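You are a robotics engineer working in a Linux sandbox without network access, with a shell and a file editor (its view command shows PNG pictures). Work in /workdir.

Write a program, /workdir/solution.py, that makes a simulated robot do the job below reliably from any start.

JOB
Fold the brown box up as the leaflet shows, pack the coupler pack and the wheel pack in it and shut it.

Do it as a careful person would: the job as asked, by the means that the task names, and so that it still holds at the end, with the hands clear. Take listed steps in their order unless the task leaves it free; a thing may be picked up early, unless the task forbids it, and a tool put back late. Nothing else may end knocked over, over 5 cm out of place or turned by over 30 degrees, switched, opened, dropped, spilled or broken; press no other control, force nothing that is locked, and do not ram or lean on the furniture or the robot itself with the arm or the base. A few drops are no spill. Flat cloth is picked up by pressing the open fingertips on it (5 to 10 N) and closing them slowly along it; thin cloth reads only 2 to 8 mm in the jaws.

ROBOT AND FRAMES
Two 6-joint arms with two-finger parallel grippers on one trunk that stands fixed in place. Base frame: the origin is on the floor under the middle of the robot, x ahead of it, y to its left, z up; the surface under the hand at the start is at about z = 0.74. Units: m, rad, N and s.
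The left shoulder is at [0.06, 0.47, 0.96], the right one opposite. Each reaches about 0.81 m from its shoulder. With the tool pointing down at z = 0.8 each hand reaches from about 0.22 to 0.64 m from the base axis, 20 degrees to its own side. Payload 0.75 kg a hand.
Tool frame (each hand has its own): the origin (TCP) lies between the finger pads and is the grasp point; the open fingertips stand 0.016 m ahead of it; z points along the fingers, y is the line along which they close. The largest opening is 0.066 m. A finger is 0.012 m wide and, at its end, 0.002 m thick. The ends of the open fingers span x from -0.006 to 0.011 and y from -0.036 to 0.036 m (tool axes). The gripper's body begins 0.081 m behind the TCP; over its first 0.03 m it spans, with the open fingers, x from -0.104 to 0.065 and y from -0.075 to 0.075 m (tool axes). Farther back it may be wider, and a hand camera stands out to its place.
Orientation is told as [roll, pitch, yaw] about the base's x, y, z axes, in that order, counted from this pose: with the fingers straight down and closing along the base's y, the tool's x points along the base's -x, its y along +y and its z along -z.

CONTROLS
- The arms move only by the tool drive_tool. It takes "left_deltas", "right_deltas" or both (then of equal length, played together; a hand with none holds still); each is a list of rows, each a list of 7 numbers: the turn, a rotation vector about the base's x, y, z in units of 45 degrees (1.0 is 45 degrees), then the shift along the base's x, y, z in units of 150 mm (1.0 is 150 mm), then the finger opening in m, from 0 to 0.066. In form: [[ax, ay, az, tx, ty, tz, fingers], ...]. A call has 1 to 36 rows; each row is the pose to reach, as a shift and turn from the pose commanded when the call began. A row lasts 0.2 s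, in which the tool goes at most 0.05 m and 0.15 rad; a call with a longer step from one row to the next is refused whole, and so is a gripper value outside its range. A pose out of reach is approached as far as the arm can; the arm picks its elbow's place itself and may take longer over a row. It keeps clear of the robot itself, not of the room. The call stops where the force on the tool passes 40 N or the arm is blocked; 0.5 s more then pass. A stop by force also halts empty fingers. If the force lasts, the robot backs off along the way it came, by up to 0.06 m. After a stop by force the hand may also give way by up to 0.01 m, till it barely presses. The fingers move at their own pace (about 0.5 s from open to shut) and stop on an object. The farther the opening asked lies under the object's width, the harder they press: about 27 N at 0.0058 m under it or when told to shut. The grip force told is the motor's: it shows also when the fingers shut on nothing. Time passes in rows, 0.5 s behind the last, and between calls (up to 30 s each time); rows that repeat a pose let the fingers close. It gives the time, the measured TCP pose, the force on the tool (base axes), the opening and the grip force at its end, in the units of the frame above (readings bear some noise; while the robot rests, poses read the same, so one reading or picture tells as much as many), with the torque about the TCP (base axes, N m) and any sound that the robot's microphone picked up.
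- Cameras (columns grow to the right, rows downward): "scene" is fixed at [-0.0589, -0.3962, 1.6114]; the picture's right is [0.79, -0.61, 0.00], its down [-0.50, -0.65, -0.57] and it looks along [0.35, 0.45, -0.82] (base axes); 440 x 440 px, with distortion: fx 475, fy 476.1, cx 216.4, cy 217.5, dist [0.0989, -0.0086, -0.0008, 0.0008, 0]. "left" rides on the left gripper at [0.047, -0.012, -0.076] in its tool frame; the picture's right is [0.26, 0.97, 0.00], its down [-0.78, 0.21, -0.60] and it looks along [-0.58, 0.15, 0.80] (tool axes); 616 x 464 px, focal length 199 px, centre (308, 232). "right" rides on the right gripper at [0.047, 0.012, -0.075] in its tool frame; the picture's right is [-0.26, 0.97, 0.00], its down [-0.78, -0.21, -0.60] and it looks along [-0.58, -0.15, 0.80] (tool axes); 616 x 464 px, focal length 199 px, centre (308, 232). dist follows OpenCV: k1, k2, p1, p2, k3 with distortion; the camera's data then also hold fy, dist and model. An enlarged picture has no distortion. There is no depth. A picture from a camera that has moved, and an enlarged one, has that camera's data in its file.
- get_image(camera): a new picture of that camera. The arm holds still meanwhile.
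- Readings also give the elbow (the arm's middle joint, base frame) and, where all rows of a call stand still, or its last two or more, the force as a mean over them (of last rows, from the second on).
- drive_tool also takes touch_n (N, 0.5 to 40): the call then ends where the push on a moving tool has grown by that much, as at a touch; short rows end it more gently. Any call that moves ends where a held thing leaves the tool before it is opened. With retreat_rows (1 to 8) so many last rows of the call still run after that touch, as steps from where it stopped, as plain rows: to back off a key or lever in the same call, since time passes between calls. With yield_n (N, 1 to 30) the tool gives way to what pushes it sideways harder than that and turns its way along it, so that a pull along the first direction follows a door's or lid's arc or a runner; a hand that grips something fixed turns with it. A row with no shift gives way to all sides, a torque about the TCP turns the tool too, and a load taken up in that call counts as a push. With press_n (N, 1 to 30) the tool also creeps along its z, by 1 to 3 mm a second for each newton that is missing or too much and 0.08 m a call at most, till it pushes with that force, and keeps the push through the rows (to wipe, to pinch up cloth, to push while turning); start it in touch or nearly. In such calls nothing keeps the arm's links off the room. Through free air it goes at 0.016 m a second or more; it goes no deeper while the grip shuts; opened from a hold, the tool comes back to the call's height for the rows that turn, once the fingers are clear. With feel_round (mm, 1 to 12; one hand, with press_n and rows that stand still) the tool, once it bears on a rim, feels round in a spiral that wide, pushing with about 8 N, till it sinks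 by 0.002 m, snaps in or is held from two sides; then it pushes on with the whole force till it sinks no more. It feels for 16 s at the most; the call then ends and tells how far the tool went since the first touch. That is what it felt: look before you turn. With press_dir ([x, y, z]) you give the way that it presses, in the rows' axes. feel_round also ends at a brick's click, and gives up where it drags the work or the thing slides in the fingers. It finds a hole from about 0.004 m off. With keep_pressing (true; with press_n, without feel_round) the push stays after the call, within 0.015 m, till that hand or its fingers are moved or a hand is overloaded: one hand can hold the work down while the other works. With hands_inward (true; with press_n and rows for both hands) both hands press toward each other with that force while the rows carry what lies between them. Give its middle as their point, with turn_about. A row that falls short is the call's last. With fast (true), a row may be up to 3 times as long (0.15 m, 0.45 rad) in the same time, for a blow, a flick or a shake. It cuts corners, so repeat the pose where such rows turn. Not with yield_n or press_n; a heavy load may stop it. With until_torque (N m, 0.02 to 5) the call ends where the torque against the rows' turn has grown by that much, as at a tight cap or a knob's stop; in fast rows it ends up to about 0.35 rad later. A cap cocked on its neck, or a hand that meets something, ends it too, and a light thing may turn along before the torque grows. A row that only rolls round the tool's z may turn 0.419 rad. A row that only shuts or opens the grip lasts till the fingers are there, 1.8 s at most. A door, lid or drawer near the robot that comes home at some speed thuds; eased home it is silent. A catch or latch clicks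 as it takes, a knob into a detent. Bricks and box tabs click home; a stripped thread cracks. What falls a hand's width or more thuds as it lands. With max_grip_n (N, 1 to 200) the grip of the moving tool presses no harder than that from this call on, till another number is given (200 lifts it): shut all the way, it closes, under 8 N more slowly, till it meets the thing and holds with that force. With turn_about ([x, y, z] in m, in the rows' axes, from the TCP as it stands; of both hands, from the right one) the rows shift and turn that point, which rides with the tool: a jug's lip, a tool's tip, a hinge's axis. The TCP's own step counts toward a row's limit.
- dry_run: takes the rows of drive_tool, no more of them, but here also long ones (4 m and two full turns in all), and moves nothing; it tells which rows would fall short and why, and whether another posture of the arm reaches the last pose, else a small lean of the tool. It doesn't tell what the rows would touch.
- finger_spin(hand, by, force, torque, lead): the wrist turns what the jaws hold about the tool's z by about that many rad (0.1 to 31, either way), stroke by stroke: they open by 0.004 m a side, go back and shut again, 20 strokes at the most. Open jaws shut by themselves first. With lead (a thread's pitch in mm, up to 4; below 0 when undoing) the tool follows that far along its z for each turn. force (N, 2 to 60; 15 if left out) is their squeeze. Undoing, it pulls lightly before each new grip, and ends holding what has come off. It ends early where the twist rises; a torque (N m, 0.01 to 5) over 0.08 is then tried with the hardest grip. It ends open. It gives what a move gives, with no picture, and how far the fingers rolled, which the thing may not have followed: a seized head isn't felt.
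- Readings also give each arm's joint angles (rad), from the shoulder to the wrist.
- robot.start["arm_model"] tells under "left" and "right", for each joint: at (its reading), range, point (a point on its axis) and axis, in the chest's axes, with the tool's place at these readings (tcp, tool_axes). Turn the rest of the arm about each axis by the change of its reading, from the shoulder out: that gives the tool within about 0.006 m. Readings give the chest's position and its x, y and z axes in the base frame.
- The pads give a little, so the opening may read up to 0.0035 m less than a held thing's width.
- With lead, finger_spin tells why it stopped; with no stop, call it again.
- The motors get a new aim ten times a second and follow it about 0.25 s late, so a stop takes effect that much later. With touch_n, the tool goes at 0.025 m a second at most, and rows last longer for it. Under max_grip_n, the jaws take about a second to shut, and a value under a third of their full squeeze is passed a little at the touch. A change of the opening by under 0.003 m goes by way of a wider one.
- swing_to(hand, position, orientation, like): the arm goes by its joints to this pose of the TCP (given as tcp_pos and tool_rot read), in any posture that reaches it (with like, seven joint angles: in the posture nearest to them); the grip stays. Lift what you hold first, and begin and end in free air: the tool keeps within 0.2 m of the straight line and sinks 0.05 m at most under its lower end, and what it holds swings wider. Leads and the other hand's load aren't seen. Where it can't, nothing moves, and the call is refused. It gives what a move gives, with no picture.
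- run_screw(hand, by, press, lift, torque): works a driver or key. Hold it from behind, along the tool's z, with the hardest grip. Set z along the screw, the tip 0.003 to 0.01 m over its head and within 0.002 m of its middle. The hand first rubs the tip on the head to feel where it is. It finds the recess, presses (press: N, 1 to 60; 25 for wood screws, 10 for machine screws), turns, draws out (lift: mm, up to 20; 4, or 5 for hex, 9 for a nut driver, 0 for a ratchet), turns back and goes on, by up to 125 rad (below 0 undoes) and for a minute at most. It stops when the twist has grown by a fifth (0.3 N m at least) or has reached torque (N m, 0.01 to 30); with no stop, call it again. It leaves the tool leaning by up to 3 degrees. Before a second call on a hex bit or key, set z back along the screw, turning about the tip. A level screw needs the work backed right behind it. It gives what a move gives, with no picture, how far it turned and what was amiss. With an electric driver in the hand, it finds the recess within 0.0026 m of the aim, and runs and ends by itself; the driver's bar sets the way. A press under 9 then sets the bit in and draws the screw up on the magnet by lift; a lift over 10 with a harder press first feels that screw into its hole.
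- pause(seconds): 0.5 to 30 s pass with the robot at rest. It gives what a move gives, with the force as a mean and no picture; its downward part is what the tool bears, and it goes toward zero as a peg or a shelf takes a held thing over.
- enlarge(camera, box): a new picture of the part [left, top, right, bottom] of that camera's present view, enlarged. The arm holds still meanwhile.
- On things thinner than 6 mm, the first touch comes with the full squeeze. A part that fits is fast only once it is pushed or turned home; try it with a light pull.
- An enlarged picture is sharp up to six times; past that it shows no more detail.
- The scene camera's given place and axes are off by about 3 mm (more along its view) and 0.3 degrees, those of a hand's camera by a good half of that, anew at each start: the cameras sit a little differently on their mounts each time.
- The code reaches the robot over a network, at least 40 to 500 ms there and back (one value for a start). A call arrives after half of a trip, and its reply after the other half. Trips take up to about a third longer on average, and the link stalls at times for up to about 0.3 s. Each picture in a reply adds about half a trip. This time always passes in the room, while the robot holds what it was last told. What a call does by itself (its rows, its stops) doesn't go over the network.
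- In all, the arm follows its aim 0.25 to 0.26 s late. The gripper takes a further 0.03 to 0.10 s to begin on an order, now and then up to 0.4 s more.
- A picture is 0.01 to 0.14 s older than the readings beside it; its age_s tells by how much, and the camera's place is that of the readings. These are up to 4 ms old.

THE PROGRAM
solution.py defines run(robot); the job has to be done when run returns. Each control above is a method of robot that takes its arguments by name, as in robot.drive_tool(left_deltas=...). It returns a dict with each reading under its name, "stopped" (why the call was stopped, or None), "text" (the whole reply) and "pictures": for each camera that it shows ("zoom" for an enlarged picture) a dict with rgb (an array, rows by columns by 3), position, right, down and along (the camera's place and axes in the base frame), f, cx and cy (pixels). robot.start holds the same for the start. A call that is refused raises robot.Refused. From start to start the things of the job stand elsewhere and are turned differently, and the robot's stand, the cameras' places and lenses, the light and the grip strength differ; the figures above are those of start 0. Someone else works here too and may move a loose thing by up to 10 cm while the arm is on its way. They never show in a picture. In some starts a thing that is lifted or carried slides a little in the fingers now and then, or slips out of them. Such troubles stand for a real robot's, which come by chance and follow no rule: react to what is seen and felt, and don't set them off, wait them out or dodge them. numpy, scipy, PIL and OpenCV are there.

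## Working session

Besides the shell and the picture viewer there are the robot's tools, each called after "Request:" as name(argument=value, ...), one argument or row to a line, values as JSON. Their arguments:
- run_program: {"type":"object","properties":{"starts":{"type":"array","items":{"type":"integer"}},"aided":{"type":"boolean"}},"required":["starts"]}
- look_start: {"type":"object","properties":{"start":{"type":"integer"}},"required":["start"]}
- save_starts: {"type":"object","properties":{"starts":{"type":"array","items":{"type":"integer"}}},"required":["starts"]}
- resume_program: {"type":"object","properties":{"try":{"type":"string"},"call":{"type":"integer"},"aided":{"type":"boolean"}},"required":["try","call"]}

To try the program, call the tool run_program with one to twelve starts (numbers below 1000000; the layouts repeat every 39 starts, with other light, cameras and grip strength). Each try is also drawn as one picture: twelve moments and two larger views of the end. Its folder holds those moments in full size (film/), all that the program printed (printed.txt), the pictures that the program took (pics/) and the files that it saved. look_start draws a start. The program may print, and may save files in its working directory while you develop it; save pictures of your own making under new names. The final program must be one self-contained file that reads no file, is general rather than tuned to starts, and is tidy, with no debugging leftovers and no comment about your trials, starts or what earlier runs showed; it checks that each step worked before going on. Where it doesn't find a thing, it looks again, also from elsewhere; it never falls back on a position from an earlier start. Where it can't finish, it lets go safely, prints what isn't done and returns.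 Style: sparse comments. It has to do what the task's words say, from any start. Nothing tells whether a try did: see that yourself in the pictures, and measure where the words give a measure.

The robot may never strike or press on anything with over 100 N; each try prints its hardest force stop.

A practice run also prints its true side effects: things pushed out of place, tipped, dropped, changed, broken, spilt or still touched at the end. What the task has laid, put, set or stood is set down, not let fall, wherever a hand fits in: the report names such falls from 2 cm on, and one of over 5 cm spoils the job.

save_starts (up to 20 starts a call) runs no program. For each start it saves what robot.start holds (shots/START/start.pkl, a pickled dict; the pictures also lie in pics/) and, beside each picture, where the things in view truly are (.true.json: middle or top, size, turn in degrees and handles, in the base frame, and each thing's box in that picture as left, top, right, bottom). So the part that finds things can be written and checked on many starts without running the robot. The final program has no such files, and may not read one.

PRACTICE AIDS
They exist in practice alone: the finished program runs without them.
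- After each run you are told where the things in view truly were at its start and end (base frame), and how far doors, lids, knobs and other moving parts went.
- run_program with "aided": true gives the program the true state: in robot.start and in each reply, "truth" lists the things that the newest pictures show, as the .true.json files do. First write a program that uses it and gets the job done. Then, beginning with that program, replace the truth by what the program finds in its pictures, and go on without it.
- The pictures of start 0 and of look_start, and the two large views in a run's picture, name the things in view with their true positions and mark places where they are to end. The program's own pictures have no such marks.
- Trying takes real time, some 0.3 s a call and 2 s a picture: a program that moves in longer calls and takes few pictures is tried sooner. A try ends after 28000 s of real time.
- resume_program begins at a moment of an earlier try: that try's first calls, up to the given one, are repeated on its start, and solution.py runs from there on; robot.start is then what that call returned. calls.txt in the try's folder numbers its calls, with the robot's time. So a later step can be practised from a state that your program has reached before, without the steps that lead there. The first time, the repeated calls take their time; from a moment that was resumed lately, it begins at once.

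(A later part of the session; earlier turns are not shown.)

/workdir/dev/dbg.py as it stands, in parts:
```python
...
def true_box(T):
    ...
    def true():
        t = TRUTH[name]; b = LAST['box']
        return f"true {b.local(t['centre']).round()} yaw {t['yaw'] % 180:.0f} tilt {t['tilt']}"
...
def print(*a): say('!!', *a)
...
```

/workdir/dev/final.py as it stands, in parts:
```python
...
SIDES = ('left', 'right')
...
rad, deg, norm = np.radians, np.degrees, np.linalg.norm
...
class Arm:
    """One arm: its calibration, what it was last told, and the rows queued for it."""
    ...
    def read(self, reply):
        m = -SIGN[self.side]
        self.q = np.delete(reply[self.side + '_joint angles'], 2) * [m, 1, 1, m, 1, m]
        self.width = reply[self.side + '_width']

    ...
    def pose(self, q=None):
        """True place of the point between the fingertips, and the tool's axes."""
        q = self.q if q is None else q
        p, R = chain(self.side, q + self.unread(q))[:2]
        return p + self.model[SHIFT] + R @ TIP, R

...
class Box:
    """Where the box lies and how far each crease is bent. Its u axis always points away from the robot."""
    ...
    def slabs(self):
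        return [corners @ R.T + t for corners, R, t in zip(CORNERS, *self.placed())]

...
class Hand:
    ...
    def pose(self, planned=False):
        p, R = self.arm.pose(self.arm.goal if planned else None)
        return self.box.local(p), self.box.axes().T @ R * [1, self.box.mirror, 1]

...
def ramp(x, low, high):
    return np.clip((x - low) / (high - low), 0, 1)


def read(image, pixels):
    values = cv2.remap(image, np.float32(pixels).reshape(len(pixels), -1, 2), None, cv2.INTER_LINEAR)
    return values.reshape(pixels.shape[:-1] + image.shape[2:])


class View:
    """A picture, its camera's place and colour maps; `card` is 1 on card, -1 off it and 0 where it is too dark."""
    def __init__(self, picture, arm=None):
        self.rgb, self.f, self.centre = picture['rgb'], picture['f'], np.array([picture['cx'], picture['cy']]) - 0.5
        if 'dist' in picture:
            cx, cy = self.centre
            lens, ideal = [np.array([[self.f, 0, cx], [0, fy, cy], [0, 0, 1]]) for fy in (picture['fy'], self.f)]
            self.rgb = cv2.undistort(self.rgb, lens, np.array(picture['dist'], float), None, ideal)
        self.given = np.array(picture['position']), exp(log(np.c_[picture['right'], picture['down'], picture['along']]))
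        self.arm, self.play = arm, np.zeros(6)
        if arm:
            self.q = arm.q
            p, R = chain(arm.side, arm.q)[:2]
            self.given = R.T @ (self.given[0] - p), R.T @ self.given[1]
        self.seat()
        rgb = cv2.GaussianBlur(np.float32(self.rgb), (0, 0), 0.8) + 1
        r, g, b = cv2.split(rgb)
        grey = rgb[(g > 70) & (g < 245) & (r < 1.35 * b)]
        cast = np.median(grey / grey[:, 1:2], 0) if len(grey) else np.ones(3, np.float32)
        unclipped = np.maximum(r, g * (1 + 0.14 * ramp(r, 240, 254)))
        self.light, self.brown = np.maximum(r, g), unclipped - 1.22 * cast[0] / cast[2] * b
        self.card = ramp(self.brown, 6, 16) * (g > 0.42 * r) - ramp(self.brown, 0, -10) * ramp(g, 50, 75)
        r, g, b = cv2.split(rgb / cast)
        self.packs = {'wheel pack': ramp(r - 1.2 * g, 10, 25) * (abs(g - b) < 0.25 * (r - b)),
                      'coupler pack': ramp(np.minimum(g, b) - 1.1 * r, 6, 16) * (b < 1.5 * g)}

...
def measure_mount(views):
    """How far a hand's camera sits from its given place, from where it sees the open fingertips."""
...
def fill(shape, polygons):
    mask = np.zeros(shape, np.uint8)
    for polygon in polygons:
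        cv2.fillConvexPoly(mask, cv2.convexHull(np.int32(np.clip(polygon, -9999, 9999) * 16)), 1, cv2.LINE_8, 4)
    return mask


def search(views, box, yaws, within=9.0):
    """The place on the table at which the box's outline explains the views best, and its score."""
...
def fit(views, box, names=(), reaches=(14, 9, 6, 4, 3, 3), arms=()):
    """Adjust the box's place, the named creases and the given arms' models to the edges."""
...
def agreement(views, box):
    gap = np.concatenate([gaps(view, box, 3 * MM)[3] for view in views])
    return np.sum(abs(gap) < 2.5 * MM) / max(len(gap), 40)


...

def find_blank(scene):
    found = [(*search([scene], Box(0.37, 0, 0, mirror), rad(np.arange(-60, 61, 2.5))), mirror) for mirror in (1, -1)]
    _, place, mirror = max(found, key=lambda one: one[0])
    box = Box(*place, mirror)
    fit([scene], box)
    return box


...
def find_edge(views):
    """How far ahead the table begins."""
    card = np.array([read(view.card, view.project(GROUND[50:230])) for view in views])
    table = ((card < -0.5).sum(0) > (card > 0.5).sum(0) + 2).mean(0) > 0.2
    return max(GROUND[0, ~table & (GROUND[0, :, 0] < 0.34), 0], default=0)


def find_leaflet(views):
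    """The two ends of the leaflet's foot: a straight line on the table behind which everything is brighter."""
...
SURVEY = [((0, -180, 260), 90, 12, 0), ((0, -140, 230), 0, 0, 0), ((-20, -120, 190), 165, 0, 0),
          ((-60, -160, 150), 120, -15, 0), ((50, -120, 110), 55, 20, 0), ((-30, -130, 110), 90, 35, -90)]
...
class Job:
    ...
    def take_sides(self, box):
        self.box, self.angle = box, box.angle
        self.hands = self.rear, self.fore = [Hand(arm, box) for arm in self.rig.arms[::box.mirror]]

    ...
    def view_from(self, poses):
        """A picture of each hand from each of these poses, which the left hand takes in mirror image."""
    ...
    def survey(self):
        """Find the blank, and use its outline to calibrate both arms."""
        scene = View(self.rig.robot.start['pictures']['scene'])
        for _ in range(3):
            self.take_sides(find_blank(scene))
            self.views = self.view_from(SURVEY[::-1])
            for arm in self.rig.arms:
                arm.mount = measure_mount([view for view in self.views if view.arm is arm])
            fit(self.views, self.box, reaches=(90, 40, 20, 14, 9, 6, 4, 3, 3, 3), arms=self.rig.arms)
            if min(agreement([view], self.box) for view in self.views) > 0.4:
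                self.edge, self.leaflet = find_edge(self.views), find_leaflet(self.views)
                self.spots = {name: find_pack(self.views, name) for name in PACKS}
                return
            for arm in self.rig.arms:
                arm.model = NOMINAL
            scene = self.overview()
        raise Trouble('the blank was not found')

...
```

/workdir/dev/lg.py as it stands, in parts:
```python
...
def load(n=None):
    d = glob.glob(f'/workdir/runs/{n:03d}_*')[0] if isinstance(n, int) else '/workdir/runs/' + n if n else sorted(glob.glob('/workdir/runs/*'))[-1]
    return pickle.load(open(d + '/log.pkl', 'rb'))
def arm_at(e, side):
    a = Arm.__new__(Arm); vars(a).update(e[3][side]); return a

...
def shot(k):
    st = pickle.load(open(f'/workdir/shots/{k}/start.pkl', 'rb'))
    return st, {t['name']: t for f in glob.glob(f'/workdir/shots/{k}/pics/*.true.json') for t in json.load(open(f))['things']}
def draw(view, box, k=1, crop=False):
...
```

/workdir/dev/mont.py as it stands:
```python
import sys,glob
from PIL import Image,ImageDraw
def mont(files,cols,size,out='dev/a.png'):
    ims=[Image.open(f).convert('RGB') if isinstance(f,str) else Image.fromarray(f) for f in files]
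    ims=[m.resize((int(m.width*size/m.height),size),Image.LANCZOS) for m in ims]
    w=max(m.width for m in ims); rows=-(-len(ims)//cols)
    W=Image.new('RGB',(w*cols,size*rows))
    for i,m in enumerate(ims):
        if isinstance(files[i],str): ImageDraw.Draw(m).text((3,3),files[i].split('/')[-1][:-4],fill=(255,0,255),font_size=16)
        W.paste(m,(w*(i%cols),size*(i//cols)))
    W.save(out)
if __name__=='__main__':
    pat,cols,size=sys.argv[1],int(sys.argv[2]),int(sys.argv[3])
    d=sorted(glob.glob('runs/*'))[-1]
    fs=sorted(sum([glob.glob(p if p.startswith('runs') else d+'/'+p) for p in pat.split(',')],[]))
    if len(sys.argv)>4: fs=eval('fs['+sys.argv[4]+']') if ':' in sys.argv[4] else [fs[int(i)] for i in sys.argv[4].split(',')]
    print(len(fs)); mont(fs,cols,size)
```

Request:
save_starts(
  starts=[2000,2001,2002,2003,2004,2005,2006,2007,2008,2009,2010,2011,2012,2013,2014,2015,2016,2017,2018,2019],
)

```text
shots/2000: start.pkl, pics/000_scene.true.json, pics/000_right.true.json, pics/000_left.true.json
shots/2001: start.pkl, pics/000_scene.true.json, pics/000_right.true.json, pics/000_left.true.json
shots/2002: start.pkl, pics/000_scene.true.json, pics/000_right.true.json, pics/000_left.true.json
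shots/2003: start.pkl, pics/000_scene.true.json, pics/000_right.true.json, pics/000_left.true.json
shots/2004: start.pkl, pics/000_scene.true.json, pics/000_right.true.json, pics/000_left.true.json
shots/2005: start.pkl, pics/000_scene.true.json, pics/000_right.true.json, pics/000_left.true.json
shots/2006: start.pkl, pics/000_scene.true.json, pics/000_right.true.json, pics/000_left.true.json
shots/2007: start.pkl, pics/000_scene.true.json, pics/000_right.true.json, pics/000_left.true.json
shots/2008: start.pkl, pics/000_scene.true.json, pics/000_right.true.json, pics/000_left.true.json
shots/2009: start.pkl, pics/000_scene.true.json, pics/000_right.true.json, pics/000_left.true.json
shots/2010: start.pkl, pics/000_scene.true.json, pics/000_right.true.json, pics/000_left.true.json
shots/2011: start.pkl, pics/000_scene.true.json, pics/000_right.true.json, pics/000_left.true.json
shots/2012: start.pkl, pics/000_scene.true.json, pics/000_right.true.json, pics/000_left.true.json
shots/2013: start.pkl, pics/000_scene.true.json, pics/000_right.true.json, pics/000_left.true.json
shots/2014: start.pkl, pics/000_scene.true.json, pics/000_right.true.json, pics/000_left.true.json
shots/2015: start.pkl, pics/000_scene.true.json, pics/000_right.true.json, pics/000_left.true.json
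shots/2016: start.pkl, pics/000_scene.true.json, pics/000_right.true.json, pics/000_left.true.json
shots/2017: start.pkl, pics/000_scene.true.json, pics/000_right.true.json, pics/000_left.true.json
shots/2018: start.pkl, pics/000_scene.true.json, pics/000_right.true.json, pics/000_left.true.json
shots/2019: start.pkl, pics/000_scene.true.json, pics/000_right.true.json, pics/000_left.true.json
```

Request:
save_starts(
  starts=[2020,2021,2022,2023,2024,2025,2026,2027,2028,2029,2030,2031,2032,2033,2034,2035,2036,2037,1039,1040],
)

```text
shots/2020: start.pkl, pics/000_scene.true.json, pics/000_right.true.json, pics/000_left.true.json
shots/2021: start.pkl, pics/000_scene.true.json, pics/000_right.true.json, pics/000_left.true.json
shots/2022: start.pkl, pics/000_scene.true.json, pics/000_right.true.json, pics/000_left.true.json
shots/2023: start.pkl, pics/000_scene.true.json, pics/000_right.true.json, pics/000_left.true.json
shots/2024: start.pkl, pics/000_scene.true.json, pics/000_right.true.json, pics/000_left.true.json
shots/2025: start.pkl, pics/000_scene.true.json, pics/000_right.true.json, pics/000_left.true.json
shots/2026: start.pkl, pics/000_scene.true.json, pics/000_right.true.json, pics/000_left.true.json
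shots/2027: start.pkl, pics/000_scene.true.json, pics/000_right.true.json, pics/000_left.true.json
shots/2028: start.pkl, pics/000_scene.true.json, pics/000_right.true.json, pics/000_left.true.json
shots/2029: start.pkl, pics/000_scene.true.json, pics/000_right.true.json, pics/000_left.true.json
shots/2030: start.pkl, pics/000_scene.true.json, pics/000_right.true.json, pics/000_left.true.json
shots/2031: start.pkl, pics/000_scene.true.json, pics/000_right.true.json, pics/000_left.true.json
shots/2032: start.pkl, pics/000_scene.true.json, pics/000_right.true.json, pics/000_left.true.json
shots/2033: start.pkl, pics/000_scene.true.json, pics/000_right.true.json, pics/000_left.true.json
shots/2034: start.pkl, pics/000_scene.true.json, pics/000_right.true.json, pics/000_left.true.json
shots/2035: start.pkl, pics/000_scene.true.json, pics/000_right.true.json, pics/000_left.true.json
shots/2036: start.pkl, pics/000_scene.true.json, pics/000_right.true.json, pics/000_left.true.json
shots/2037: start.pkl, pics/000_scene.true.json, pics/000_right.true.json, pics/000_left.true.json
shots/1039: start.pkl, pics/000_scene.true.json, pics/000_right.true.json, pics/000_left.true.json
shots/1040: start.pkl, pics/000_scene.true.json, pics/000_right.true.json, pics/000_left.true.json
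```

Request:
save_starts(
  starts=[2040,2041,2042,2043,2044,2045,2046,2047,2048,2049,2050,2051,2052,2053,2054,2055,2056,2057,2058,2059],
)

```text
shots/2040: start.pkl, pics/000_scene.true.json, pics/000_right.true.json, pics/000_left.true.json
shots/2041: start.pkl, pics/000_scene.true.json, pics/000_right.true.json, pics/000_left.true.json
shots/2042: start.pkl, pics/000_scene.true.json, pics/000_right.true.json, pics/000_left.true.json
shots/2043: start.pkl, pics/000_scene.true.json, pics/000_right.true.json, pics/000_left.true.json
shots/2044: start.pkl, pics/000_scene.true.json, pics/000_right.true.json, pics/000_left.true.json
shots/2045: start.pkl, pics/000_scene.true.json, pics/000_right.true.json, pics/000_left.true.json
shots/2046: start.pkl, pics/000_scene.true.json, pics/000_right.true.json, pics/000_left.true.json
shots/2047: start.pkl, pics/000_scene.true.json, pics/000_right.true.json, pics/000_left.true.json
shots/2048: start.pkl, pics/000_scene.true.json, pics/000_right.true.json, pics/000_left.true.json
shots/2049: start.pkl, pics/000_scene.true.json, pics/000_right.true.json, pics/000_left.true.json
shots/2050: start.pkl, pics/000_scene.true.json, pics/000_right.true.json, pics/000_left.true.json
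shots/2051: start.pkl, pics/000_scene.true.json, pics/000_right.true.json, pics/000_left.true.json
shots/2052: start.pkl, pics/000_scene.true.json, pics/000_right.true.json, pics/000_left.true.json
shots/2053: start.pkl, pics/000_scene.true.json, pics/000_right.true.json, pics/000_left.true.json
shots/2054: start.pkl, pics/000_scene.true.json, pics/000_right.true.json, pics/000_left.true.json
shots/2055: start.pkl, pics/000_scene.true.json, pics/000_right.true.json, pics/000_left.true.json
shots/2056: start.pkl, pics/000_scene.true.json, pics/000_right.true.json, pics/000_left.true.json
shots/2057: start.pkl, pics/000_scene.true.json, pics/000_right.true.json, pics/000_left.true.json
shots/2058: start.pkl, pics/000_scene.true.json, pics/000_right.true.json, pics/000_left.true.json
shots/2059: start.pkl, pics/000_scene.true.json, pics/000_right.true.json, pics/000_left.true.json
```

Request:
save_starts(
  starts=[2060,2061,2062,2063,2064,2065,2066,2067,2068,2069,2070,2071,2072,2073,2074,2075,2076,2077,2078,2079],
)

```text
shots/2060: start.pkl, pics/000_scene.true.json, pics/000_right.true.json, pics/000_left.true.json
shots/2061: start.pkl, pics/000_scene.true.json, pics/000_right.true.json, pics/000_left.true.json
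shots/2062: start.pkl, pics/000_scene.true.json, pics/000_right.true.json, pics/000_left.true.json
shots/2063: start.pkl, pics/000_scene.true.json, pics/000_right.true.json, pics/000_left.true.json
shots/2064: start.pkl, pics/000_scene.true.json, pics/000_right.true.json, pics/000_left.true.json
shots/2065: start.pkl, pics/000_scene.true.json, pics/000_right.true.json, pics/000_left.true.json
shots/2066: start.pkl, pics/000_scene.true.json, pics/000_right.true.json, pics/000_left.true.json
shots/2067: start.pkl, pics/000_scene.true.json, pics/000_right.true.json, pics/000_left.true.json
shots/2068: start.pkl, pics/000_scene.true.json, pics/000_right.true.json, pics/000_left.true.json
shots/2069: start.pkl, pics/000_scene.true.json, pics/000_right.true.json, pics/000_left.true.json
shots/2070: start.pkl, pics/000_scene.true.json, pics/000_right.true.json, pics/000_left.true.json
shots/2071: start.pkl, pics/000_scene.true.json, pics/000_right.true.json, pics/000_left.true.json
shots/2072: start.pkl, pics/000_scene.true.json, pics/000_right.true.json, pics/000_left.true.json
shots/2073: start.pkl, pics/000_scene.true.json, pics/000_right.true.json, pics/000_left.true.json
shots/2074: start.pkl, pics/000_scene.true.json, pics/000_right.true.json, pics/000_left.true.json
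shots/2075: start.pkl, pics/000_scene.true.json, pics/000_right.true.json, pics/000_left.true.json
shots/2076: start.pkl, pics/000_scene.true.json, pics/000_right.true.json, pics/000_left.true.json
shots/2077: start.pkl, pics/000_scene.true.json, pics/000_right.true.json, pics/000_left.true.json
shots/2078: start.pkl, pics/000_scene.true.json, pics/000_right.true.json, pics/000_left.true.json
shots/2079: start.pkl, pics/000_scene.true.json, pics/000_right.true.json, pics/000_left.true.json
```

Request:
save_starts(
  starts=[2080,2081,2082,2083,2084,2085,2086,2087,2088,2089,2090,2091,2092,2093,2094,2095,2096,2097,2098,2099],
)

```text
shots/2080: start.pkl, pics/000_scene.true.json, pics/000_right.true.json, pics/000_left.true.json
shots/2081: start.pkl, pics/000_scene.true.json, pics/000_right.true.json, pics/000_left.true.json
shots/2082: start.pkl, pics/000_scene.true.json, pics/000_right.true.json, pics/000_left.true.json
shots/2083: start.pkl, pics/000_scene.true.json, pics/000_right.true.json, pics/000_left.true.json
shots/2084: start.pkl, pics/000_scene.true.json, pics/000_right.true.json, pics/000_left.true.json
shots/2085: start.pkl, pics/000_scene.true.json, pics/000_right.true.json, pics/000_left.true.json
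shots/2086: start.pkl, pics/000_scene.true.json, pics/000_right.true.json, pics/000_left.true.json
shots/2087: start.pkl, pics/000_scene.true.json, pics/000_right.true.json, pics/000_left.true.json
shots/2088: start.pkl, pics/000_scene.true.json, pics/000_right.true.json, pics/000_left.true.json
shots/2089: start.pkl, pics/000_scene.true.json, pics/000_right.true.json, pics/000_left.true.json
shots/2090: start.pkl, pics/000_scene.true.json, pics/000_right.true.json, pics/000_left.true.json
shots/2091: start.pkl, pics/000_scene.true.json, pics/000_right.true.json, pics/000_left.true.json
shots/2092: start.pkl, pics/000_scene.true.json, pics/000_right.true.json, pics/000_left.true.json
shots/2093: start.pkl, pics/000_scene.true.json, pics/000_right.true.json, pics/000_left.true.json
shots/2094: start.pkl, pics/000_scene.true.json, pics/000_right.true.json, pics/000_left.true.json
shots/2095: start.pkl, pics/000_scene.true.json, pics/000_right.true.json, pics/000_left.true.json
shots/2096: start.pkl, pics/000_scene.true.json, pics/000_right.true.json, pics/000_left.true.json
shots/2097: start.pkl, pics/000_scene.true.json, pics/000_right.true.json, pics/000_left.true.json
shots/2098: start.pkl, pics/000_scene.true.json, pics/000_right.true.json, pics/000_left.true.json
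shots/2099: start.pkl, pics/000_scene.true.json, pics/000_right.true.json, pics/000_left.true.json
```

Request:
save_starts(
  starts=[2100,2101,2102,2103,2104,2105,2106,2107,2108,2109,2110,2111,2112,2113,2114,2115,2116,2117,2118,2119],
)

```text
shots/2100: start.pkl, pics/000_scene.true.json, pics/000_right.true.json, pics/000_left.true.json
shots/2101: start.pkl, pics/000_scene.true.json, pics/000_right.true.json, pics/000_left.true.json
shots/2102: start.pkl, pics/000_scene.true.json, pics/000_right.true.json, pics/000_left.true.json
shots/2103: start.pkl, pics/000_scene.true.json, pics/000_right.true.json, pics/000_left.true.json
shots/2104: start.pkl, pics/000_scene.true.json, pics/000_right.true.json, pics/000_left.true.json
shots/2105: start.pkl, pics/000_scene.true.json, pics/000_right.true.json, pics/000_left.true.json
shots/2106: start.pkl, pics/000_scene.true.json, pics/000_right.true.json, pics/000_left.true.json
shots/2107: start.pkl, pics/000_scene.true.json, pics/000_right.true.json, pics/000_left.true.json
shots/2108: start.pkl, pics/000_scene.true.json, pics/000_right.true.json, pics/000_left.true.json
shots/2109: start.pkl, pics/000_scene.true.json, pics/000_right.true.json, pics/000_left.true.json
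shots/2110: start.pkl, pics/000_scene.true.json, pics/000_right.true.json, pics/000_left.true.json
shots/2111: start.pkl, pics/000_scene.true.json, pics/000_right.true.json, pics/000_left.true.json
shots/2112: start.pkl, pics/000_scene.true.json, pics/000_right.true.json, pics/000_left.true.json
shots/2113: start.pkl, pics/000_scene.true.json, pics/000_right.true.json, pics/000_left.true.json
shots/2114: start.pkl, pics/000_scene.true.json, pics/000_right.true.json, pics/000_left.true.json
shots/2115: start.pkl, pics/000_scene.true.json, pics/000_right.true.json, pics/000_left.true.json
shots/2116: start.pkl, pics/000_scene.true.json, pics/000_right.true.json, pics/000_left.true.json
shots/2117: start.pkl, pics/000_scene.true.json, pics/000_right.true.json, pics/000_left.true.json
shots/2118: start.pkl, pics/000_scene.true.json, pics/000_right.true.json, pics/000_left.true.json
shots/2119: start.pkl, pics/000_scene.true.json, pics/000_right.true.json, pics/000_left.true.json
```

Request:
save_starts(
  starts=[2120,2121,2122,2123,2124,2125,2126,2127,2128,2129,2130,2131,2132,2133,2134,2135,2136,2137,2138,2139],
)

```text
shots/2120: start.pkl, pics/000_scene.true.json, pics/000_right.true.json, pics/000_left.true.json
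shots/2121: start.pkl, pics/000_scene.true.json, pics/000_right.true.json, pics/000_left.true.json
shots/2122: start.pkl, pics/000_scene.true.json, pics/000_right.true.json, pics/000_left.true.json
shots/2123: start.pkl, pics/000_scene.true.json, pics/000_right.true.json, pics/000_left.true.json
shots/2124: start.pkl, pics/000_scene.true.json, pics/000_right.true.json, pics/000_left.true.json
shots/2125: start.pkl, pics/000_scene.true.json, pics/000_right.true.json, pics/000_left.true.json
shots/2126: start.pkl, pics/000_scene.true.json, pics/000_right.true.json, pics/000_left.true.json
shots/2127: start.pkl, pics/000_scene.true.json, pics/000_right.true.json, pics/000_left.true.json
shots/2128: start.pkl, pics/000_scene.true.json, pics/000_right.true.json, pics/000_left.true.json
shots/2129: start.pkl, pics/000_scene.true.json, pics/000_right.true.json, pics/000_left.true.json
shots/2130: start.pkl, pics/000_scene.true.json, pics/000_right.true.json, pics/000_left.true.json
shots/2131: start.pkl, pics/000_scene.true.json, pics/000_right.true.json, pics/000_left.true.json
shots/2132: start.pkl, pics/000_scene.true.json, pics/000_right.true.json, pics/000_left.true.json
shots/2133: start.pkl, pics/000_scene.true.json, pics/000_right.true.json, pics/000_left.true.json
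shots/2134: start.pkl, pics/000_scene.true.json, pics/000_right.true.json, pics/000_left.true.json
shots/2135: start.pkl, pics/000_scene.true.json, pics/000_right.true.json, pics/000_left.true.json
shots/2136: start.pkl, pics/000_scene.true.json, pics/000_right.true.json, pics/000_left.true.json
shots/2137: start.pkl, pics/000_scene.true.json, pics/000_right.true.json, pics/000_left.true.json
shots/2138: start.pkl, pics/000_scene.true.json, pics/000_right.true.json, pics/000_left.true.json
shots/2139: start.pkl, pics/000_scene.true.json, pics/000_right.true.json, pics/000_left.true.json
```

Request:
save_starts(
  starts=[2140,2141,2142,2143,2144,2145,2146,2147,2148,2149,2150,2151,2152,2153,2154,2155,2156,2157,2158,2159],
)

```text
shots/2140: start.pkl, pics/000_scene.true.json, pics/000_right.true.json, pics/000_left.true.json
shots/2141: start.pkl, pics/000_scene.true.json, pics/000_right.true.json, pics/000_left.true.json
shots/2142: start.pkl, pics/000_scene.true.json, pics/000_right.true.json, pics/000_left.true.json
shots/2143: start.pkl, pics/000_scene.true.json, pics/000_right.true.json, pics/000_left.true.json
shots/2144: start.pkl, pics/000_scene.true.json, pics/000_right.true.json, pics/000_left.true.json
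shots/2145: start.pkl, pics/000_scene.true.json, pics/000_right.true.json, pics/000_left.true.json
shots/2146: start.pkl, pics/000_scene.true.json, pics/000_right.true.json, pics/000_left.true.json
shots/2147: start.pkl, pics/000_scene.true.json, pics/000_right.true.json, pics/000_left.true.json
shots/2148: start.pkl, pics/000_scene.true.json, pics/000_right.true.json, pics/000_left.true.json
shots/2149: start.pkl, pics/000_scene.true.json, pics/000_right.true.json, pics/000_left.true.json
shots/2150: start.pkl, pics/000_scene.true.json, pics/000_right.true.json, pics/000_left.true.json
shots/2151: start.pkl, pics/000_scene.true.json, pics/000_right.true.json, pics/000_left.true.json
shots/2152: start.pkl, pics/000_scene.true.json, pics/000_right.true.json, pics/000_left.true.json
shots/2153: start.pkl, pics/000_scene.true.json, pics/000_right.true.json, pics/000_left.true.json
shots/2154: start.pkl, pics/000_scene.true.json, pics/000_right.true.json, pics/000_left.true.json
shots/2155: start.pkl, pics/000_scene.true.json, pics/000_right.true.json, pics/000_left.true.json
shots/2156: start.pkl, pics/000_scene.true.json, pics/000_right.true.json, pics/000_left.true.json
shots/2157: start.pkl, pics/000_scene.true.json, pics/000_right.true.json, pics/000_left.true.json
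shots/2158: start.pkl, pics/000_scene.true.json, pics/000_right.true.json, pics/000_left.true.json
shots/2159: start.pkl, pics/000_scene.true.json, pics/000_right.true.json, pics/000_left.true.json
```

```bash
cd /workdir/dev && cat > t9.py <<'E'
from lg import *
np.set_printoptions(precision=2)
rows=[]; bad=[]
for k in sorted(int(d.split('/')[-1]) for d in glob.glob('/workdir/shots/*')):
    st,T=shot(k); TRUTH.clear(); tb=true_box(T)
    if tb is None: print('no box',k); continue
    for c,p in st['pictures'].items():
        v=View(p, Arm(c,st) if c in SIDES else None)
        m=fill(v.card.shape, map(v.project, tb.slabs())); n=5 if c=='scene' else 31
        lit=cv2.erode(np.uint8(v.light>70),np.ones((5,5)))>0
        inside=(cv2.erode(m,np.ones((n,n)))>0)&lit
        ring=(cv2.dilate(m,np.ones((2*n+9,2*n+9)))>cv2.dilate(m,np.ones((n,n))))&lit
        rgb=np.float32(v.rgb); r,g,b=cv2.split(rgb); grey=rgb[(g>70)&(g<245)&(r<1.35*b)]; cast=np.median(grey/grey[:,1:2],0)
        if inside.sum()>200 and ring.sum()>100:
            rows.append((k,c,np.median(rgb[inside],0),np.median(rgb[ring],0),cast,np.median(v.brown[inside]),np.median(v.brown[ring]),v.card[inside].mean(),v.card[ring].mean()))
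        if c=='scene' and '-q' not in sys.argv:
            f=find_blank(v); e=(f.place-tb.place)*[1000,1000,57.3]
            if norm(e*[1,1,3])>12 or f.mirror!=tb.mirror: bad.append((k,e,f.mirror,tb.mirror))
def show(t,key,n=7):
    print('--',t)
    for r in sorted(rows,key=key)[:n]: print(r[0],r[1],*r[2:5],*[round(float(x),2) for x in r[5:]])
print(len(rows))
show('bright',lambda r:-r[2].sum(),10); show('dark',lambda r:r[2].sum(),5); show('warm',lambda r:-r[4][0]/r[4][2],6); show('cold',lambda r:r[4][0]/r[4][2],4)
show('card low',lambda r:r[5],6); show('table high',lambda r:-r[6],6)
print(bad)
pickle.dump(rows,open('expo.pkl','wb'))
E
PYTHONPATH=.:$PYTHONPATH python3 t9.py
```

```text
Traceback (most recent call last):
  File "/workdir/dev/t9.py", line 5, in <module>
    st,T=shot(k); TRUTH.clear(); tb=true_box(T)
                                    ~~~~~~~~^^^
  File "<string>", line 1429, in true_box
TypeError: 'NoneType' object is not subscriptable
```

```bash
cd /workdir/dev && sed -i "s/tb=true_box(T)/tb=true_box({n:t for n,t in T.items() if n=='brown box'})/" t9.py && PYTHONPATH=.:$PYTHONPATH python3 t9.py 2>&1 | tail -60; python3 -c "
import json;d=json.load(open('/workdir/shots/0/pics/000_scene.true.json'));print([t for t in d['things'] if t['name']=='brown box'])"
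```

```text
652
-- bright
1039 right [255. 255. 198.] [254. 254. 242.] [1.06 1.   0.84] -13.67 -80.79 -0.73 -0.99
2125 scene [254. 254. 200.] [244. 246. 235.] [1.01 1.   0.96] 28.63 -27.32 0.87 -0.98
1040 right [255. 254. 188.] [241. 252. 237.] [0.95 1.   0.9 ] 44.54 -50.18 0.99 -1.0
2028 left [245. 236. 194.] [184. 204. 201.] [0.93 1.   0.96] 17.24 -40.32 0.84 -1.0
17 right [255. 237. 180.] [221. 226. 209.] [0.98 1.   0.92] 35.65 -44.84 0.99 -0.91
2003 left [255. 232. 175.] [206. 209. 197.] [0.99 1.   0.94] 39.52 -43.53 0.99 -1.0
2114 left [255. 241. 166.] [187. 186. 156.] [1.02 1.   0.85] 31.26 -41.48 0.99 -0.95
57 right [255. 235. 171.] [228. 226. 208.] [1.01 1.   0.9 ] 34.51 -50.89 0.85 -0.92
26 right [253. 233. 174.] [224. 234. 223.] [0.96 1.   0.94] 46.39 -44.91 0.98 -1.0
2073 left [255. 240. 165.] [230. 229. 205.] [1.01 1.   0.88] 45.14 -52.27 1.0 -1.0
-- dark
2026 right [151. 129.  84.] [126. 126. 109.] [1.   1.   0.86] 30.55 -28.53 0.98 -1.0
12 scene [157. 134.  86.] [122. 125. 108.] [0.98 1.   0.85] 36.35 -25.7 1.0 -0.94
50 right [160. 136.  87.] [128. 128. 110.] [1.01 1.   0.86] 35.07 -30.32 1.0 -0.96
28 scene [164. 145.  99.] [141. 144. 130.] [0.98 1.   0.89] 31.61 -29.5 0.99 -0.98
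25 left [169. 145. 100.] [130. 131. 120.] [1.01 1.   0.92] 35.52 -30.18 0.97 -0.99
-- warm
0 left [240. 187. 116.] [193. 172. 141.] [1.13 1.   0.85] 51.25 -35.73 1.0 -0.93
2113 scene [237. 187. 116.] [194. 175. 141.] [1.13 1.   0.86] 48.41 -34.21 0.99 -0.85
2002 scene [246. 197. 122.] [197. 181. 148.] [1.09 1.   0.84] 51.25 -38.46 1.0 -0.98
2071 left [249. 194. 115.] [192. 170. 134.] [1.08 1.   0.83] 66.14 -24.18 0.97 -0.59
2128 right [220. 179. 107.] [179. 167. 133.] [1.07 1.   0.82] 50.36 -31.39 1.0 -0.9
58 right [208. 165. 102.] [163. 152. 124.] [1.07 1.   0.83] 48.1 -34.04 0.9 -0.97
-- cold
2015 right [179. 179. 142.] [162. 185. 187.] [0.88 1.   0.98] 23.51 -19.7 0.99 -1.0
2083 scene [186. 177. 135.] [145. 165. 163.] [0.9  1.   0.98] 35.83 -15.19 1.0 -0.85
2044 right [204. 188. 150.] [174. 188. 193.] [0.94 1.   1.01] 33.96 -30.93 0.99 -1.0
2028 scene [221. 202. 163.] [179. 191. 193.] [0.94 1.   1.  ] 35.11 -29.41 1.0 -1.0
-- card low
1039 right [255. 255. 198.] [254. 254. 242.] [1.06 1.   0.84] -13.67 -80.79 -0.73 -0.99
29 right [206. 193. 156.] [177. 186. 182.] [0.97 1.   0.97] 16.47 -35.19 0.87 -0.95
7 right [241. 213. 164.] [207. 206. 194.] [1.01 1.   0.91] 17.1 -57.57 0.91 -0.98
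2028 left [245. 236. 194.] [184. 204. 201.] [0.93 1.   0.96] 17.24 -40.32 0.84 -1.0
26 scene [175. 158. 117.] [150. 153. 144.] [0.99 1.   0.93] 20.44 -35.03 0.97 -0.99
2116 right [230. 208. 154.] [193. 194. 178.] [1.01 1.   0.91] 22.38 -44.92 0.98 -0.81
-- table high
2083 scene [186. 177. 135.] [145. 165. 163.] [0.9  1.   0.98] 35.83 -15.19 1.0 -0.85
2015 right [179. 179. 142.] [162. 185. 187.] [0.88 1.   0.98] 23.51 -19.7 0.99 -1.0
51 left [183. 163. 123.] [139. 152. 150.] [0.93 1.   0.99] 43.35 -20.59 0.79 -0.96
4 left [181. 164. 117.] [139. 147. 134.] [0.96 1.   0.93] 34.76 -20.81 0.97 -0.84
1039 left [202. 173. 117.] [127. 124. 106.] [1.01 1.   0.89] 41.06 -21.69 0.98 -0.96
2147 left [201. 188. 138.] [162. 178. 170.] [0.92 1.   0.95] 38.36 -21.86 0.99 -0.75
[(20, array([ -6.35, -10.97,   0.03]), 1, 1), (21, array([-10.77,  -8.88,   0.13]), 1, 1), (24, array([ -5.96, -21.71,   0.07]), 1, 1), (25, array([ -5.04, -11.81,  -0.38]), 1, 1), (26, array([-12.47,  10.24,  -0.69]), 1, 1), (30, array([-10.15,   6.23,  -0.57]), 1, 1), (31, array([-23.03,  -5.96,   0.57]), 1, 1), (43, array([ -7.05, -12.68,   0.25]), 1, 1), (46, array([-8.15,  8.97, -0.11]), 1, 1), (51, array([-11.59,   1.31,   4.45]), 1, 1), (52, array([-10.65, -10.54,   0.39]), 1, 1), (54, array([-12.15,  -8.98,  -0.05]), 1, 1), (58, array([ -7.34, -10.52,   0.29]), 1, 1), (2000, array([ -9.44, -10.39,   0.4 ]), 1, 1), (2006, array([-111.45,   76.56,    5.92]), -1, 1), (2012, array([-5.87, 11.88,  0.44]), 1, 1), (2013, array([-12.22, -10.91,   0.26]), 1, 1), (2014, array([-11.59,  -9.06,  -0.27]), 1, 1), (2019, array([-99.12,  82.8 ,   6.46]), -1, 1), (2020, array([-13.9 ,  -3.73,   0.83]), 1, 1), (2021, array([  0.13, -12.27,  -0.12]), 1, 1), (2029, array([-17.69,   4.66,   0.09]), 1, 1), (2045, array([-13.05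,   5.34,  -0.  ]), 1, 1), (2058, array([  0.76, -16.07,  -0.66]), 1, 1), (2063, array([  3.09, -12.65,   0.28]), 1, 1), (2074, array([-12.46,  14.49,   0.26]), 1, 1), (2089, array([-2.87, 11.67,  0.02]), -1, -1), (2096, array([-11.63,   4.47,  -0.3 ]), 1, 1), (2097, array([-10.7 ,  12.01,  -0.81]), 1, 1), (2100, array([ -8.42, -12.37,   0.33]), 1, 1), (2111, array([  1.86, -11.91,   0.01]), 1, 1), (2113, array([-5.78, 13.49,  0.52]), 1, 1), (2119, array([-5.4 , 12.34,  0.01]), 1, 1), (2120, array([-12.5 ,  -6.16,  -0.16]), 1, 1), (2123, array([-66.9 ,  18.95,  24.4 ]), -1, 1), (2130, array([-2.86, 22.9 ,  0.31]), 1, 1), (2132, array([-5.73, 11.82, -0.72]), 1, 1), (2134, array([-15.36,  10.51,   0.01]), 1, 1), (2140, array([-46.9 , -15.34,  17.63]), 1, 1), (2144, array([-7.24, 12.68, -0.57]), 1, 1), (2149, array([-13.05,   1.81,   0.66]), 1, 1)]
[{'name': 'brown box', 'centre': [0.331, -0.067, 0.741], 'size': [0.193, 0.138, 0.003], 'yaw': 9.0, 'tilt': 0, 'foot_top_z': [0.74, 0.743], 'box': [210, 210, 320, 309]}]
```

```bash
cd /workdir/dev && cat > t10.py <<'E'
from lg import *
ims=[];ims2=[]
for k in (2006,2019,2123,2140):
    st,T=shot(k); v=View(st['pictures']['scene']); f=find_blank(v)
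    ims.append(draw(v,f)); ims2.append(np.uint8(np.dstack([v.card]*3)*127+128))
mont(ims+ims2,4,380,'/workdir/dev/a.png')
E
PYTHONPATH=.:$PYTHONPATH python3 t10.py
```

```text
(no output)
```

View /workdir/dev/a.png

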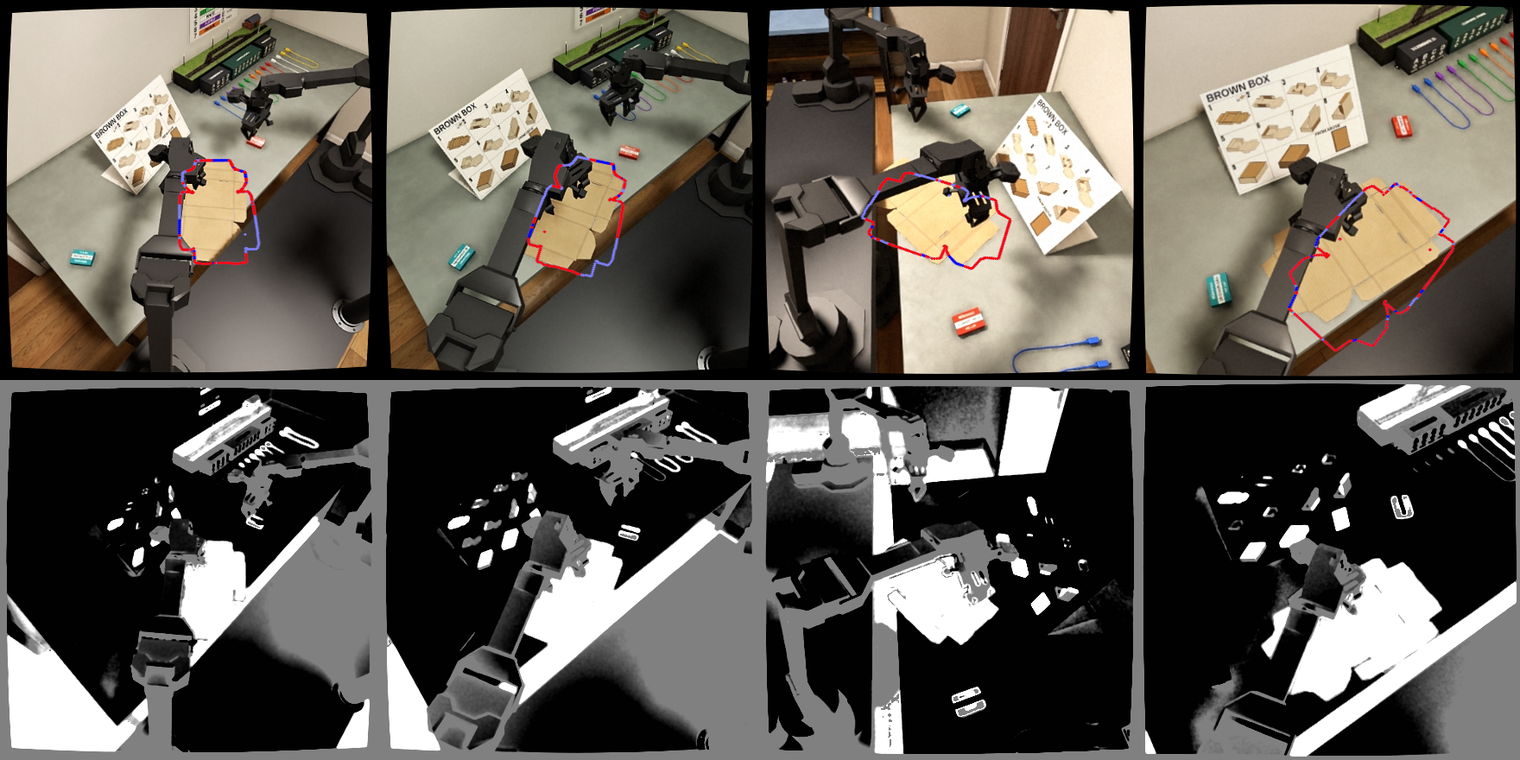

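```bash
cd /workdir/dev && cat ed.py && python3 - <<'E'
s=open('final.py').read()
def sub(a,b):
    global s
    assert s.count(a)==1,a
    s=s.replace(a,b)
sub("""        self.card = ramp(self.brown, 6, 16)""","""        # Where red and green are both burnt out, only blue tells card from table.
        self.brown += ramp(np.minimum(r, g), 244, 254) * (1.5 * (256 * min(cast[2], 0.9) - b) - self.brown)
        self.card = ramp(self.brown, 6, 16)""")
sub("""def find_blank(scene):
    found = [(*search([scene], Box(0.37, 0, 0, mirror), rad(np.arange(-60, 61, 2.5))), mirror) for mirror in (1, -1)]
    _, place, mirror = max(found, key=lambda one: one[0])
    box = Box(*place, mirror)
    fit([scene], box)
    return box
""","""def find_blank(views):
    found = [(*search(views, Box(0.37, 0, 0, mirror), rad(np.arange(-60, 61, 2.5))), mirror) for mirror in (1, -1)]
    _, place, mirror = max(found, key=lambda one: one[0])
    return Box(*place, mirror)
""")
sub("""        scene = View(self.rig.robot.start['pictures']['scene'])
        for _ in range(3):
            self.take_sides(find_blank(scene))
            self.views = self.view_from(SURVEY[::-1])
""","""        pictures = self.rig.robot.start['pictures']
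        scene = View(pictures['scene'])
        self.take_sides(find_blank([scene] + [View(pictures[arm.side], arm) for arm in self.rig.arms]))
        for attempt in range(3):
            self.views = self.view_from([(p + 20 * attempt * Z, *how) for p, *how in SURVEY[::-1]])
            self.take_sides(find_blank([scene] + self.views))
""")
open('final.py','w').write(s)
E
cat > t11.py <<'E'
from lg import *
from PIL import Image
import time
np.set_printoptions(precision=1)
def pics(run,gain=(1,1,1),upto=None):
    d='/workdir/runs/'+run; L=load(run)
    fs=sorted(glob.glob(d+'/pics/*.png'),key=lambda f:int(os.path.basename(f).split('_')[0]))
    fs=[f for f in fs if not os.path.basename(f).startswith('000')]
    ks=[k for k,e in enumerate(L) if e[2]['pictures']]
    if len(fs)!=len(ks): return None,None
    out=[]
    for k,f in list(zip(ks,fs))[:upto]:
        (c,p),=L[k][2]['pictures'].items()
        out.append((k,c,dict(p,rgb=np.uint8(np.clip(np.array(Image.open(f).convert('RGB'))*np.array(gain,float),0,255)))))
    return L,out
if __name__=='__main__':
  gain=eval(sys.argv[1])
  for d in sorted(glob.glob('/workdir/runs/0[56]*_start4??/looks.pkl'))[::int(sys.argv[2])]:
    run=d.split('/')[-2]; looks=pickle.load(open(d,'rb'))
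    if not looks or looks[0][3] is not None: continue
    L,P=pics(run,gain,12)
    if not L: continue
    arms={s:arm_at(L[P[0][0]],s) for s in SIDES}; views=[]
    for k,c,p in P:
        arms[c].q=L[k][3][c]['q']; views.append(View(p,arms[c]))
    t=time.time(); box=find_blank(views); t=time.time()-t; first=box.place.copy()
    for a in arms.values(): a.mount=measure_mount([v for v in views if v.arm is a])
    fit(views,box,reaches=(90,40,20,14,9,6,4,3,3,3),arms=list(arms.values()))
    ref=looks[0][4][0]; old={s:arm_at(L[looks[0][0]+1],s) for s in SIDES}
    dp=[norm(arms[s].pose(v.q)[0]-old[s].pose(v.q)[0]-np.r_[box.place[:2]-ref[:2],0])*1000 for s,v in zip(SIDES,views[:2])]
    print(run,box.mirror==looks[0][5],(first-ref)*[1000,1000,57.3],(box.place-ref)*[1000,1000,57.3],np.array(dp),f'minq {min(agreement([v],box) for v in views):.2f} edge {find_edge(views):.3f}',(find_leaflet(views)[:,0]*1000).round(),f'{t:.1f}s')
E
PYTHONPATH=.:$PYTHONPATH python3 t11.py 1 1
```

```text
import re
def sub(f, a, b, n=1):
    f = f'/workdir/dev/{f}.py'; s = open(f).read(); assert s.count(a) >= 1, a; open(f, 'w').write(s.replace(a, b, n))
def method(f, name, new):
    f = f'/workdir/dev/{f}.py'; s = open(f).read()
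    m = re.search(r'^    def %s\(.*?\n(?=\n    def |\n\n|\Z)' % name, s, re.S | re.M); assert m, name
    open(f, 'w').write(s[:m.start()] + new.strip('\n') + '\n' + s[m.end():] if new else s[:m.start()] + s[m.end() + 1:])
def function(f, name, new):
    f = f'/workdir/dev/{f}.py'; s = open(f).read()
    m = re.search(r'^def %s\(.*?\n(?=\n\n|\Z)' % name, s, re.S | re.M); assert m, name
    open(f, 'w').write(s[:m.start()] + new.strip('\n') + '\n' + s[m.end():] if new else s[:m.start()] + s[m.end() + 2:])
057_start401 True [-5.1  0.9 -3.6] [-0.  -0.1  0. ] [0.  0.1] minq 0.93 edge 0.205 [642. 628.] 4.3s
057_start402 True [-8.9 13.1 -4.5] [ 0. -0.  0.] [0. 0.] minq 0.77 edge 0.240 [702. 688.] 4.4s
057_start403 True [ 3.4  7.3 -1.6] [-0. -0.  0.] [0.1 0. ] minq 0.91 edge 0.190 [592. 628.] 4.2s
057_start404 True [ 1.6 11.7 -2.6] [-0.   0.1 -0. ] [0. 0.] minq 0.63 edge 0.205 [593. 637.] 4.6s
057_start407 True [-12.8  18.   -6.9] [-0.  0. -0.] [0.  0.1] minq 0.68 edge 0.240 [686. 614.] 4.2s
057_start409 True [  2.6 -11.    2.2] [ 0.  -0.1  0. ] [0.  0.1] minq 0.90 edge 0.200 [644. 556.] 4.9s
057_start410 True [-12.1 -15.9   0.4] [-0.  0.  0.] [0.  0.1] minq 0.85 edge 0.190 [620. 620.] 4.3s
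057_start411 True [-9.8 -4.2  0.4] [ 0.  -0.1 -0. ] [0. 0.] minq 0.89 edge 0.210 [623. 587.] 4.0s
058_start406 True [-14.1  -6.5  -3.9] [-0.1 -0.   0. ] [0. 0.] minq 0.95 edge 0.290 [787. 693.] 3.8s
058_start413 True [-11.8  -8.1  -1.5] [-0.   0.1  0. ] [0. 0.] minq 0.86 edge 0.205 [626. 574.] 4.5s
058_start414 True [-6.8 -8.2 -1. ] [ 0.  -0.1  0. ] [0.  0.1] minq 0.88 edge 0.195 [593. 557.] 4.6s
058_start415 True [-10.1   5.3  -1.1] [-0.1 -0.  -0. ] [0.1 0.1] minq 0.74 edge 0.205 [620. 590.] 4.0s
058_start416 True [ 0.5 -0.8  1.6] [ 0. -0.  0.] [0. 0.] minq 0.91 edge 0.205 [563. 577.] 4.6s
058_start417 True [-10.6  10.9  -1.9] [-0.1 -0.  -0. ] [0.1 0. ] minq 0.81 edge 0.200 [648. 582.] 4.5s
058_start418 True [-0.7  0.9  1.4] [-0. -0.  0.] [0. 0.] minq 0.84 edge 0.190 [646. 594.] 4.5s
058_start420 False [-71.  101.9   1.1] [-88.8 119.1   2.2] [149.4 126.7] minq 0.17 edge 0.270 [674. 616.] 4.4s
060_start421 True [-12.8   1.5  -2.2] [ 0. -0. -0.] [0.1 0. ] minq 0.88 edge 0.195 [589. 641.] 4.5s
060_start422 True [-19.3  15.    0.4] [-0. -0. -0.] [0. 0.] minq 0.91 edge 0.200 [681. 629.] 4.3s
060_start423 True [-8.9  4.   0.9] [ 0. -0. -0.] [0. 0.] minq 0.87 edge 0.205 [628. 562.] 4.7s
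060_start424 True [4.2 5.4 0.4] [-0.  0. -0.] [0. 0.] minq 0.74 edge 0.235 [632. 698.] 4.0s
060_start425 True [-16.8   5.9  -3. ] [ 0.  0. -0.] [0. 0.] minq 0.81 edge 0.200 [682. 538.] 4.9s
060_start426 True [-18.   -7.    2.1] [0.1 0.  0. ] [0. 0.] minq 0.84 edge 0.245 [704. 696.] 4.0s
063_start405 True [-6.9 -3.  -1.8] [-0. -0.  0.] [0. 0.] minq 0.91 edge 0.185 [526. 504.] 4.7s
063_start412 True [-5.8  1.2  0. ] [-0.1  0.  -0. ] [0. 0.] minq 0.93 edge 0.240 [706. 634.] 4.2s
063_start427 True [-12.2  -5.    0.9] [-0.1  0.  -0. ] [0.1 0. ] minq 0.73 edge 0.200 [625. 545.] 4.5s
063_start428 True [ -2.4 -13.8  -2.6] [-0.2 -0.1  0. ] [0.1 0. ] minq 0.84 edge 0.200 [653. 667.] 4.7s
```

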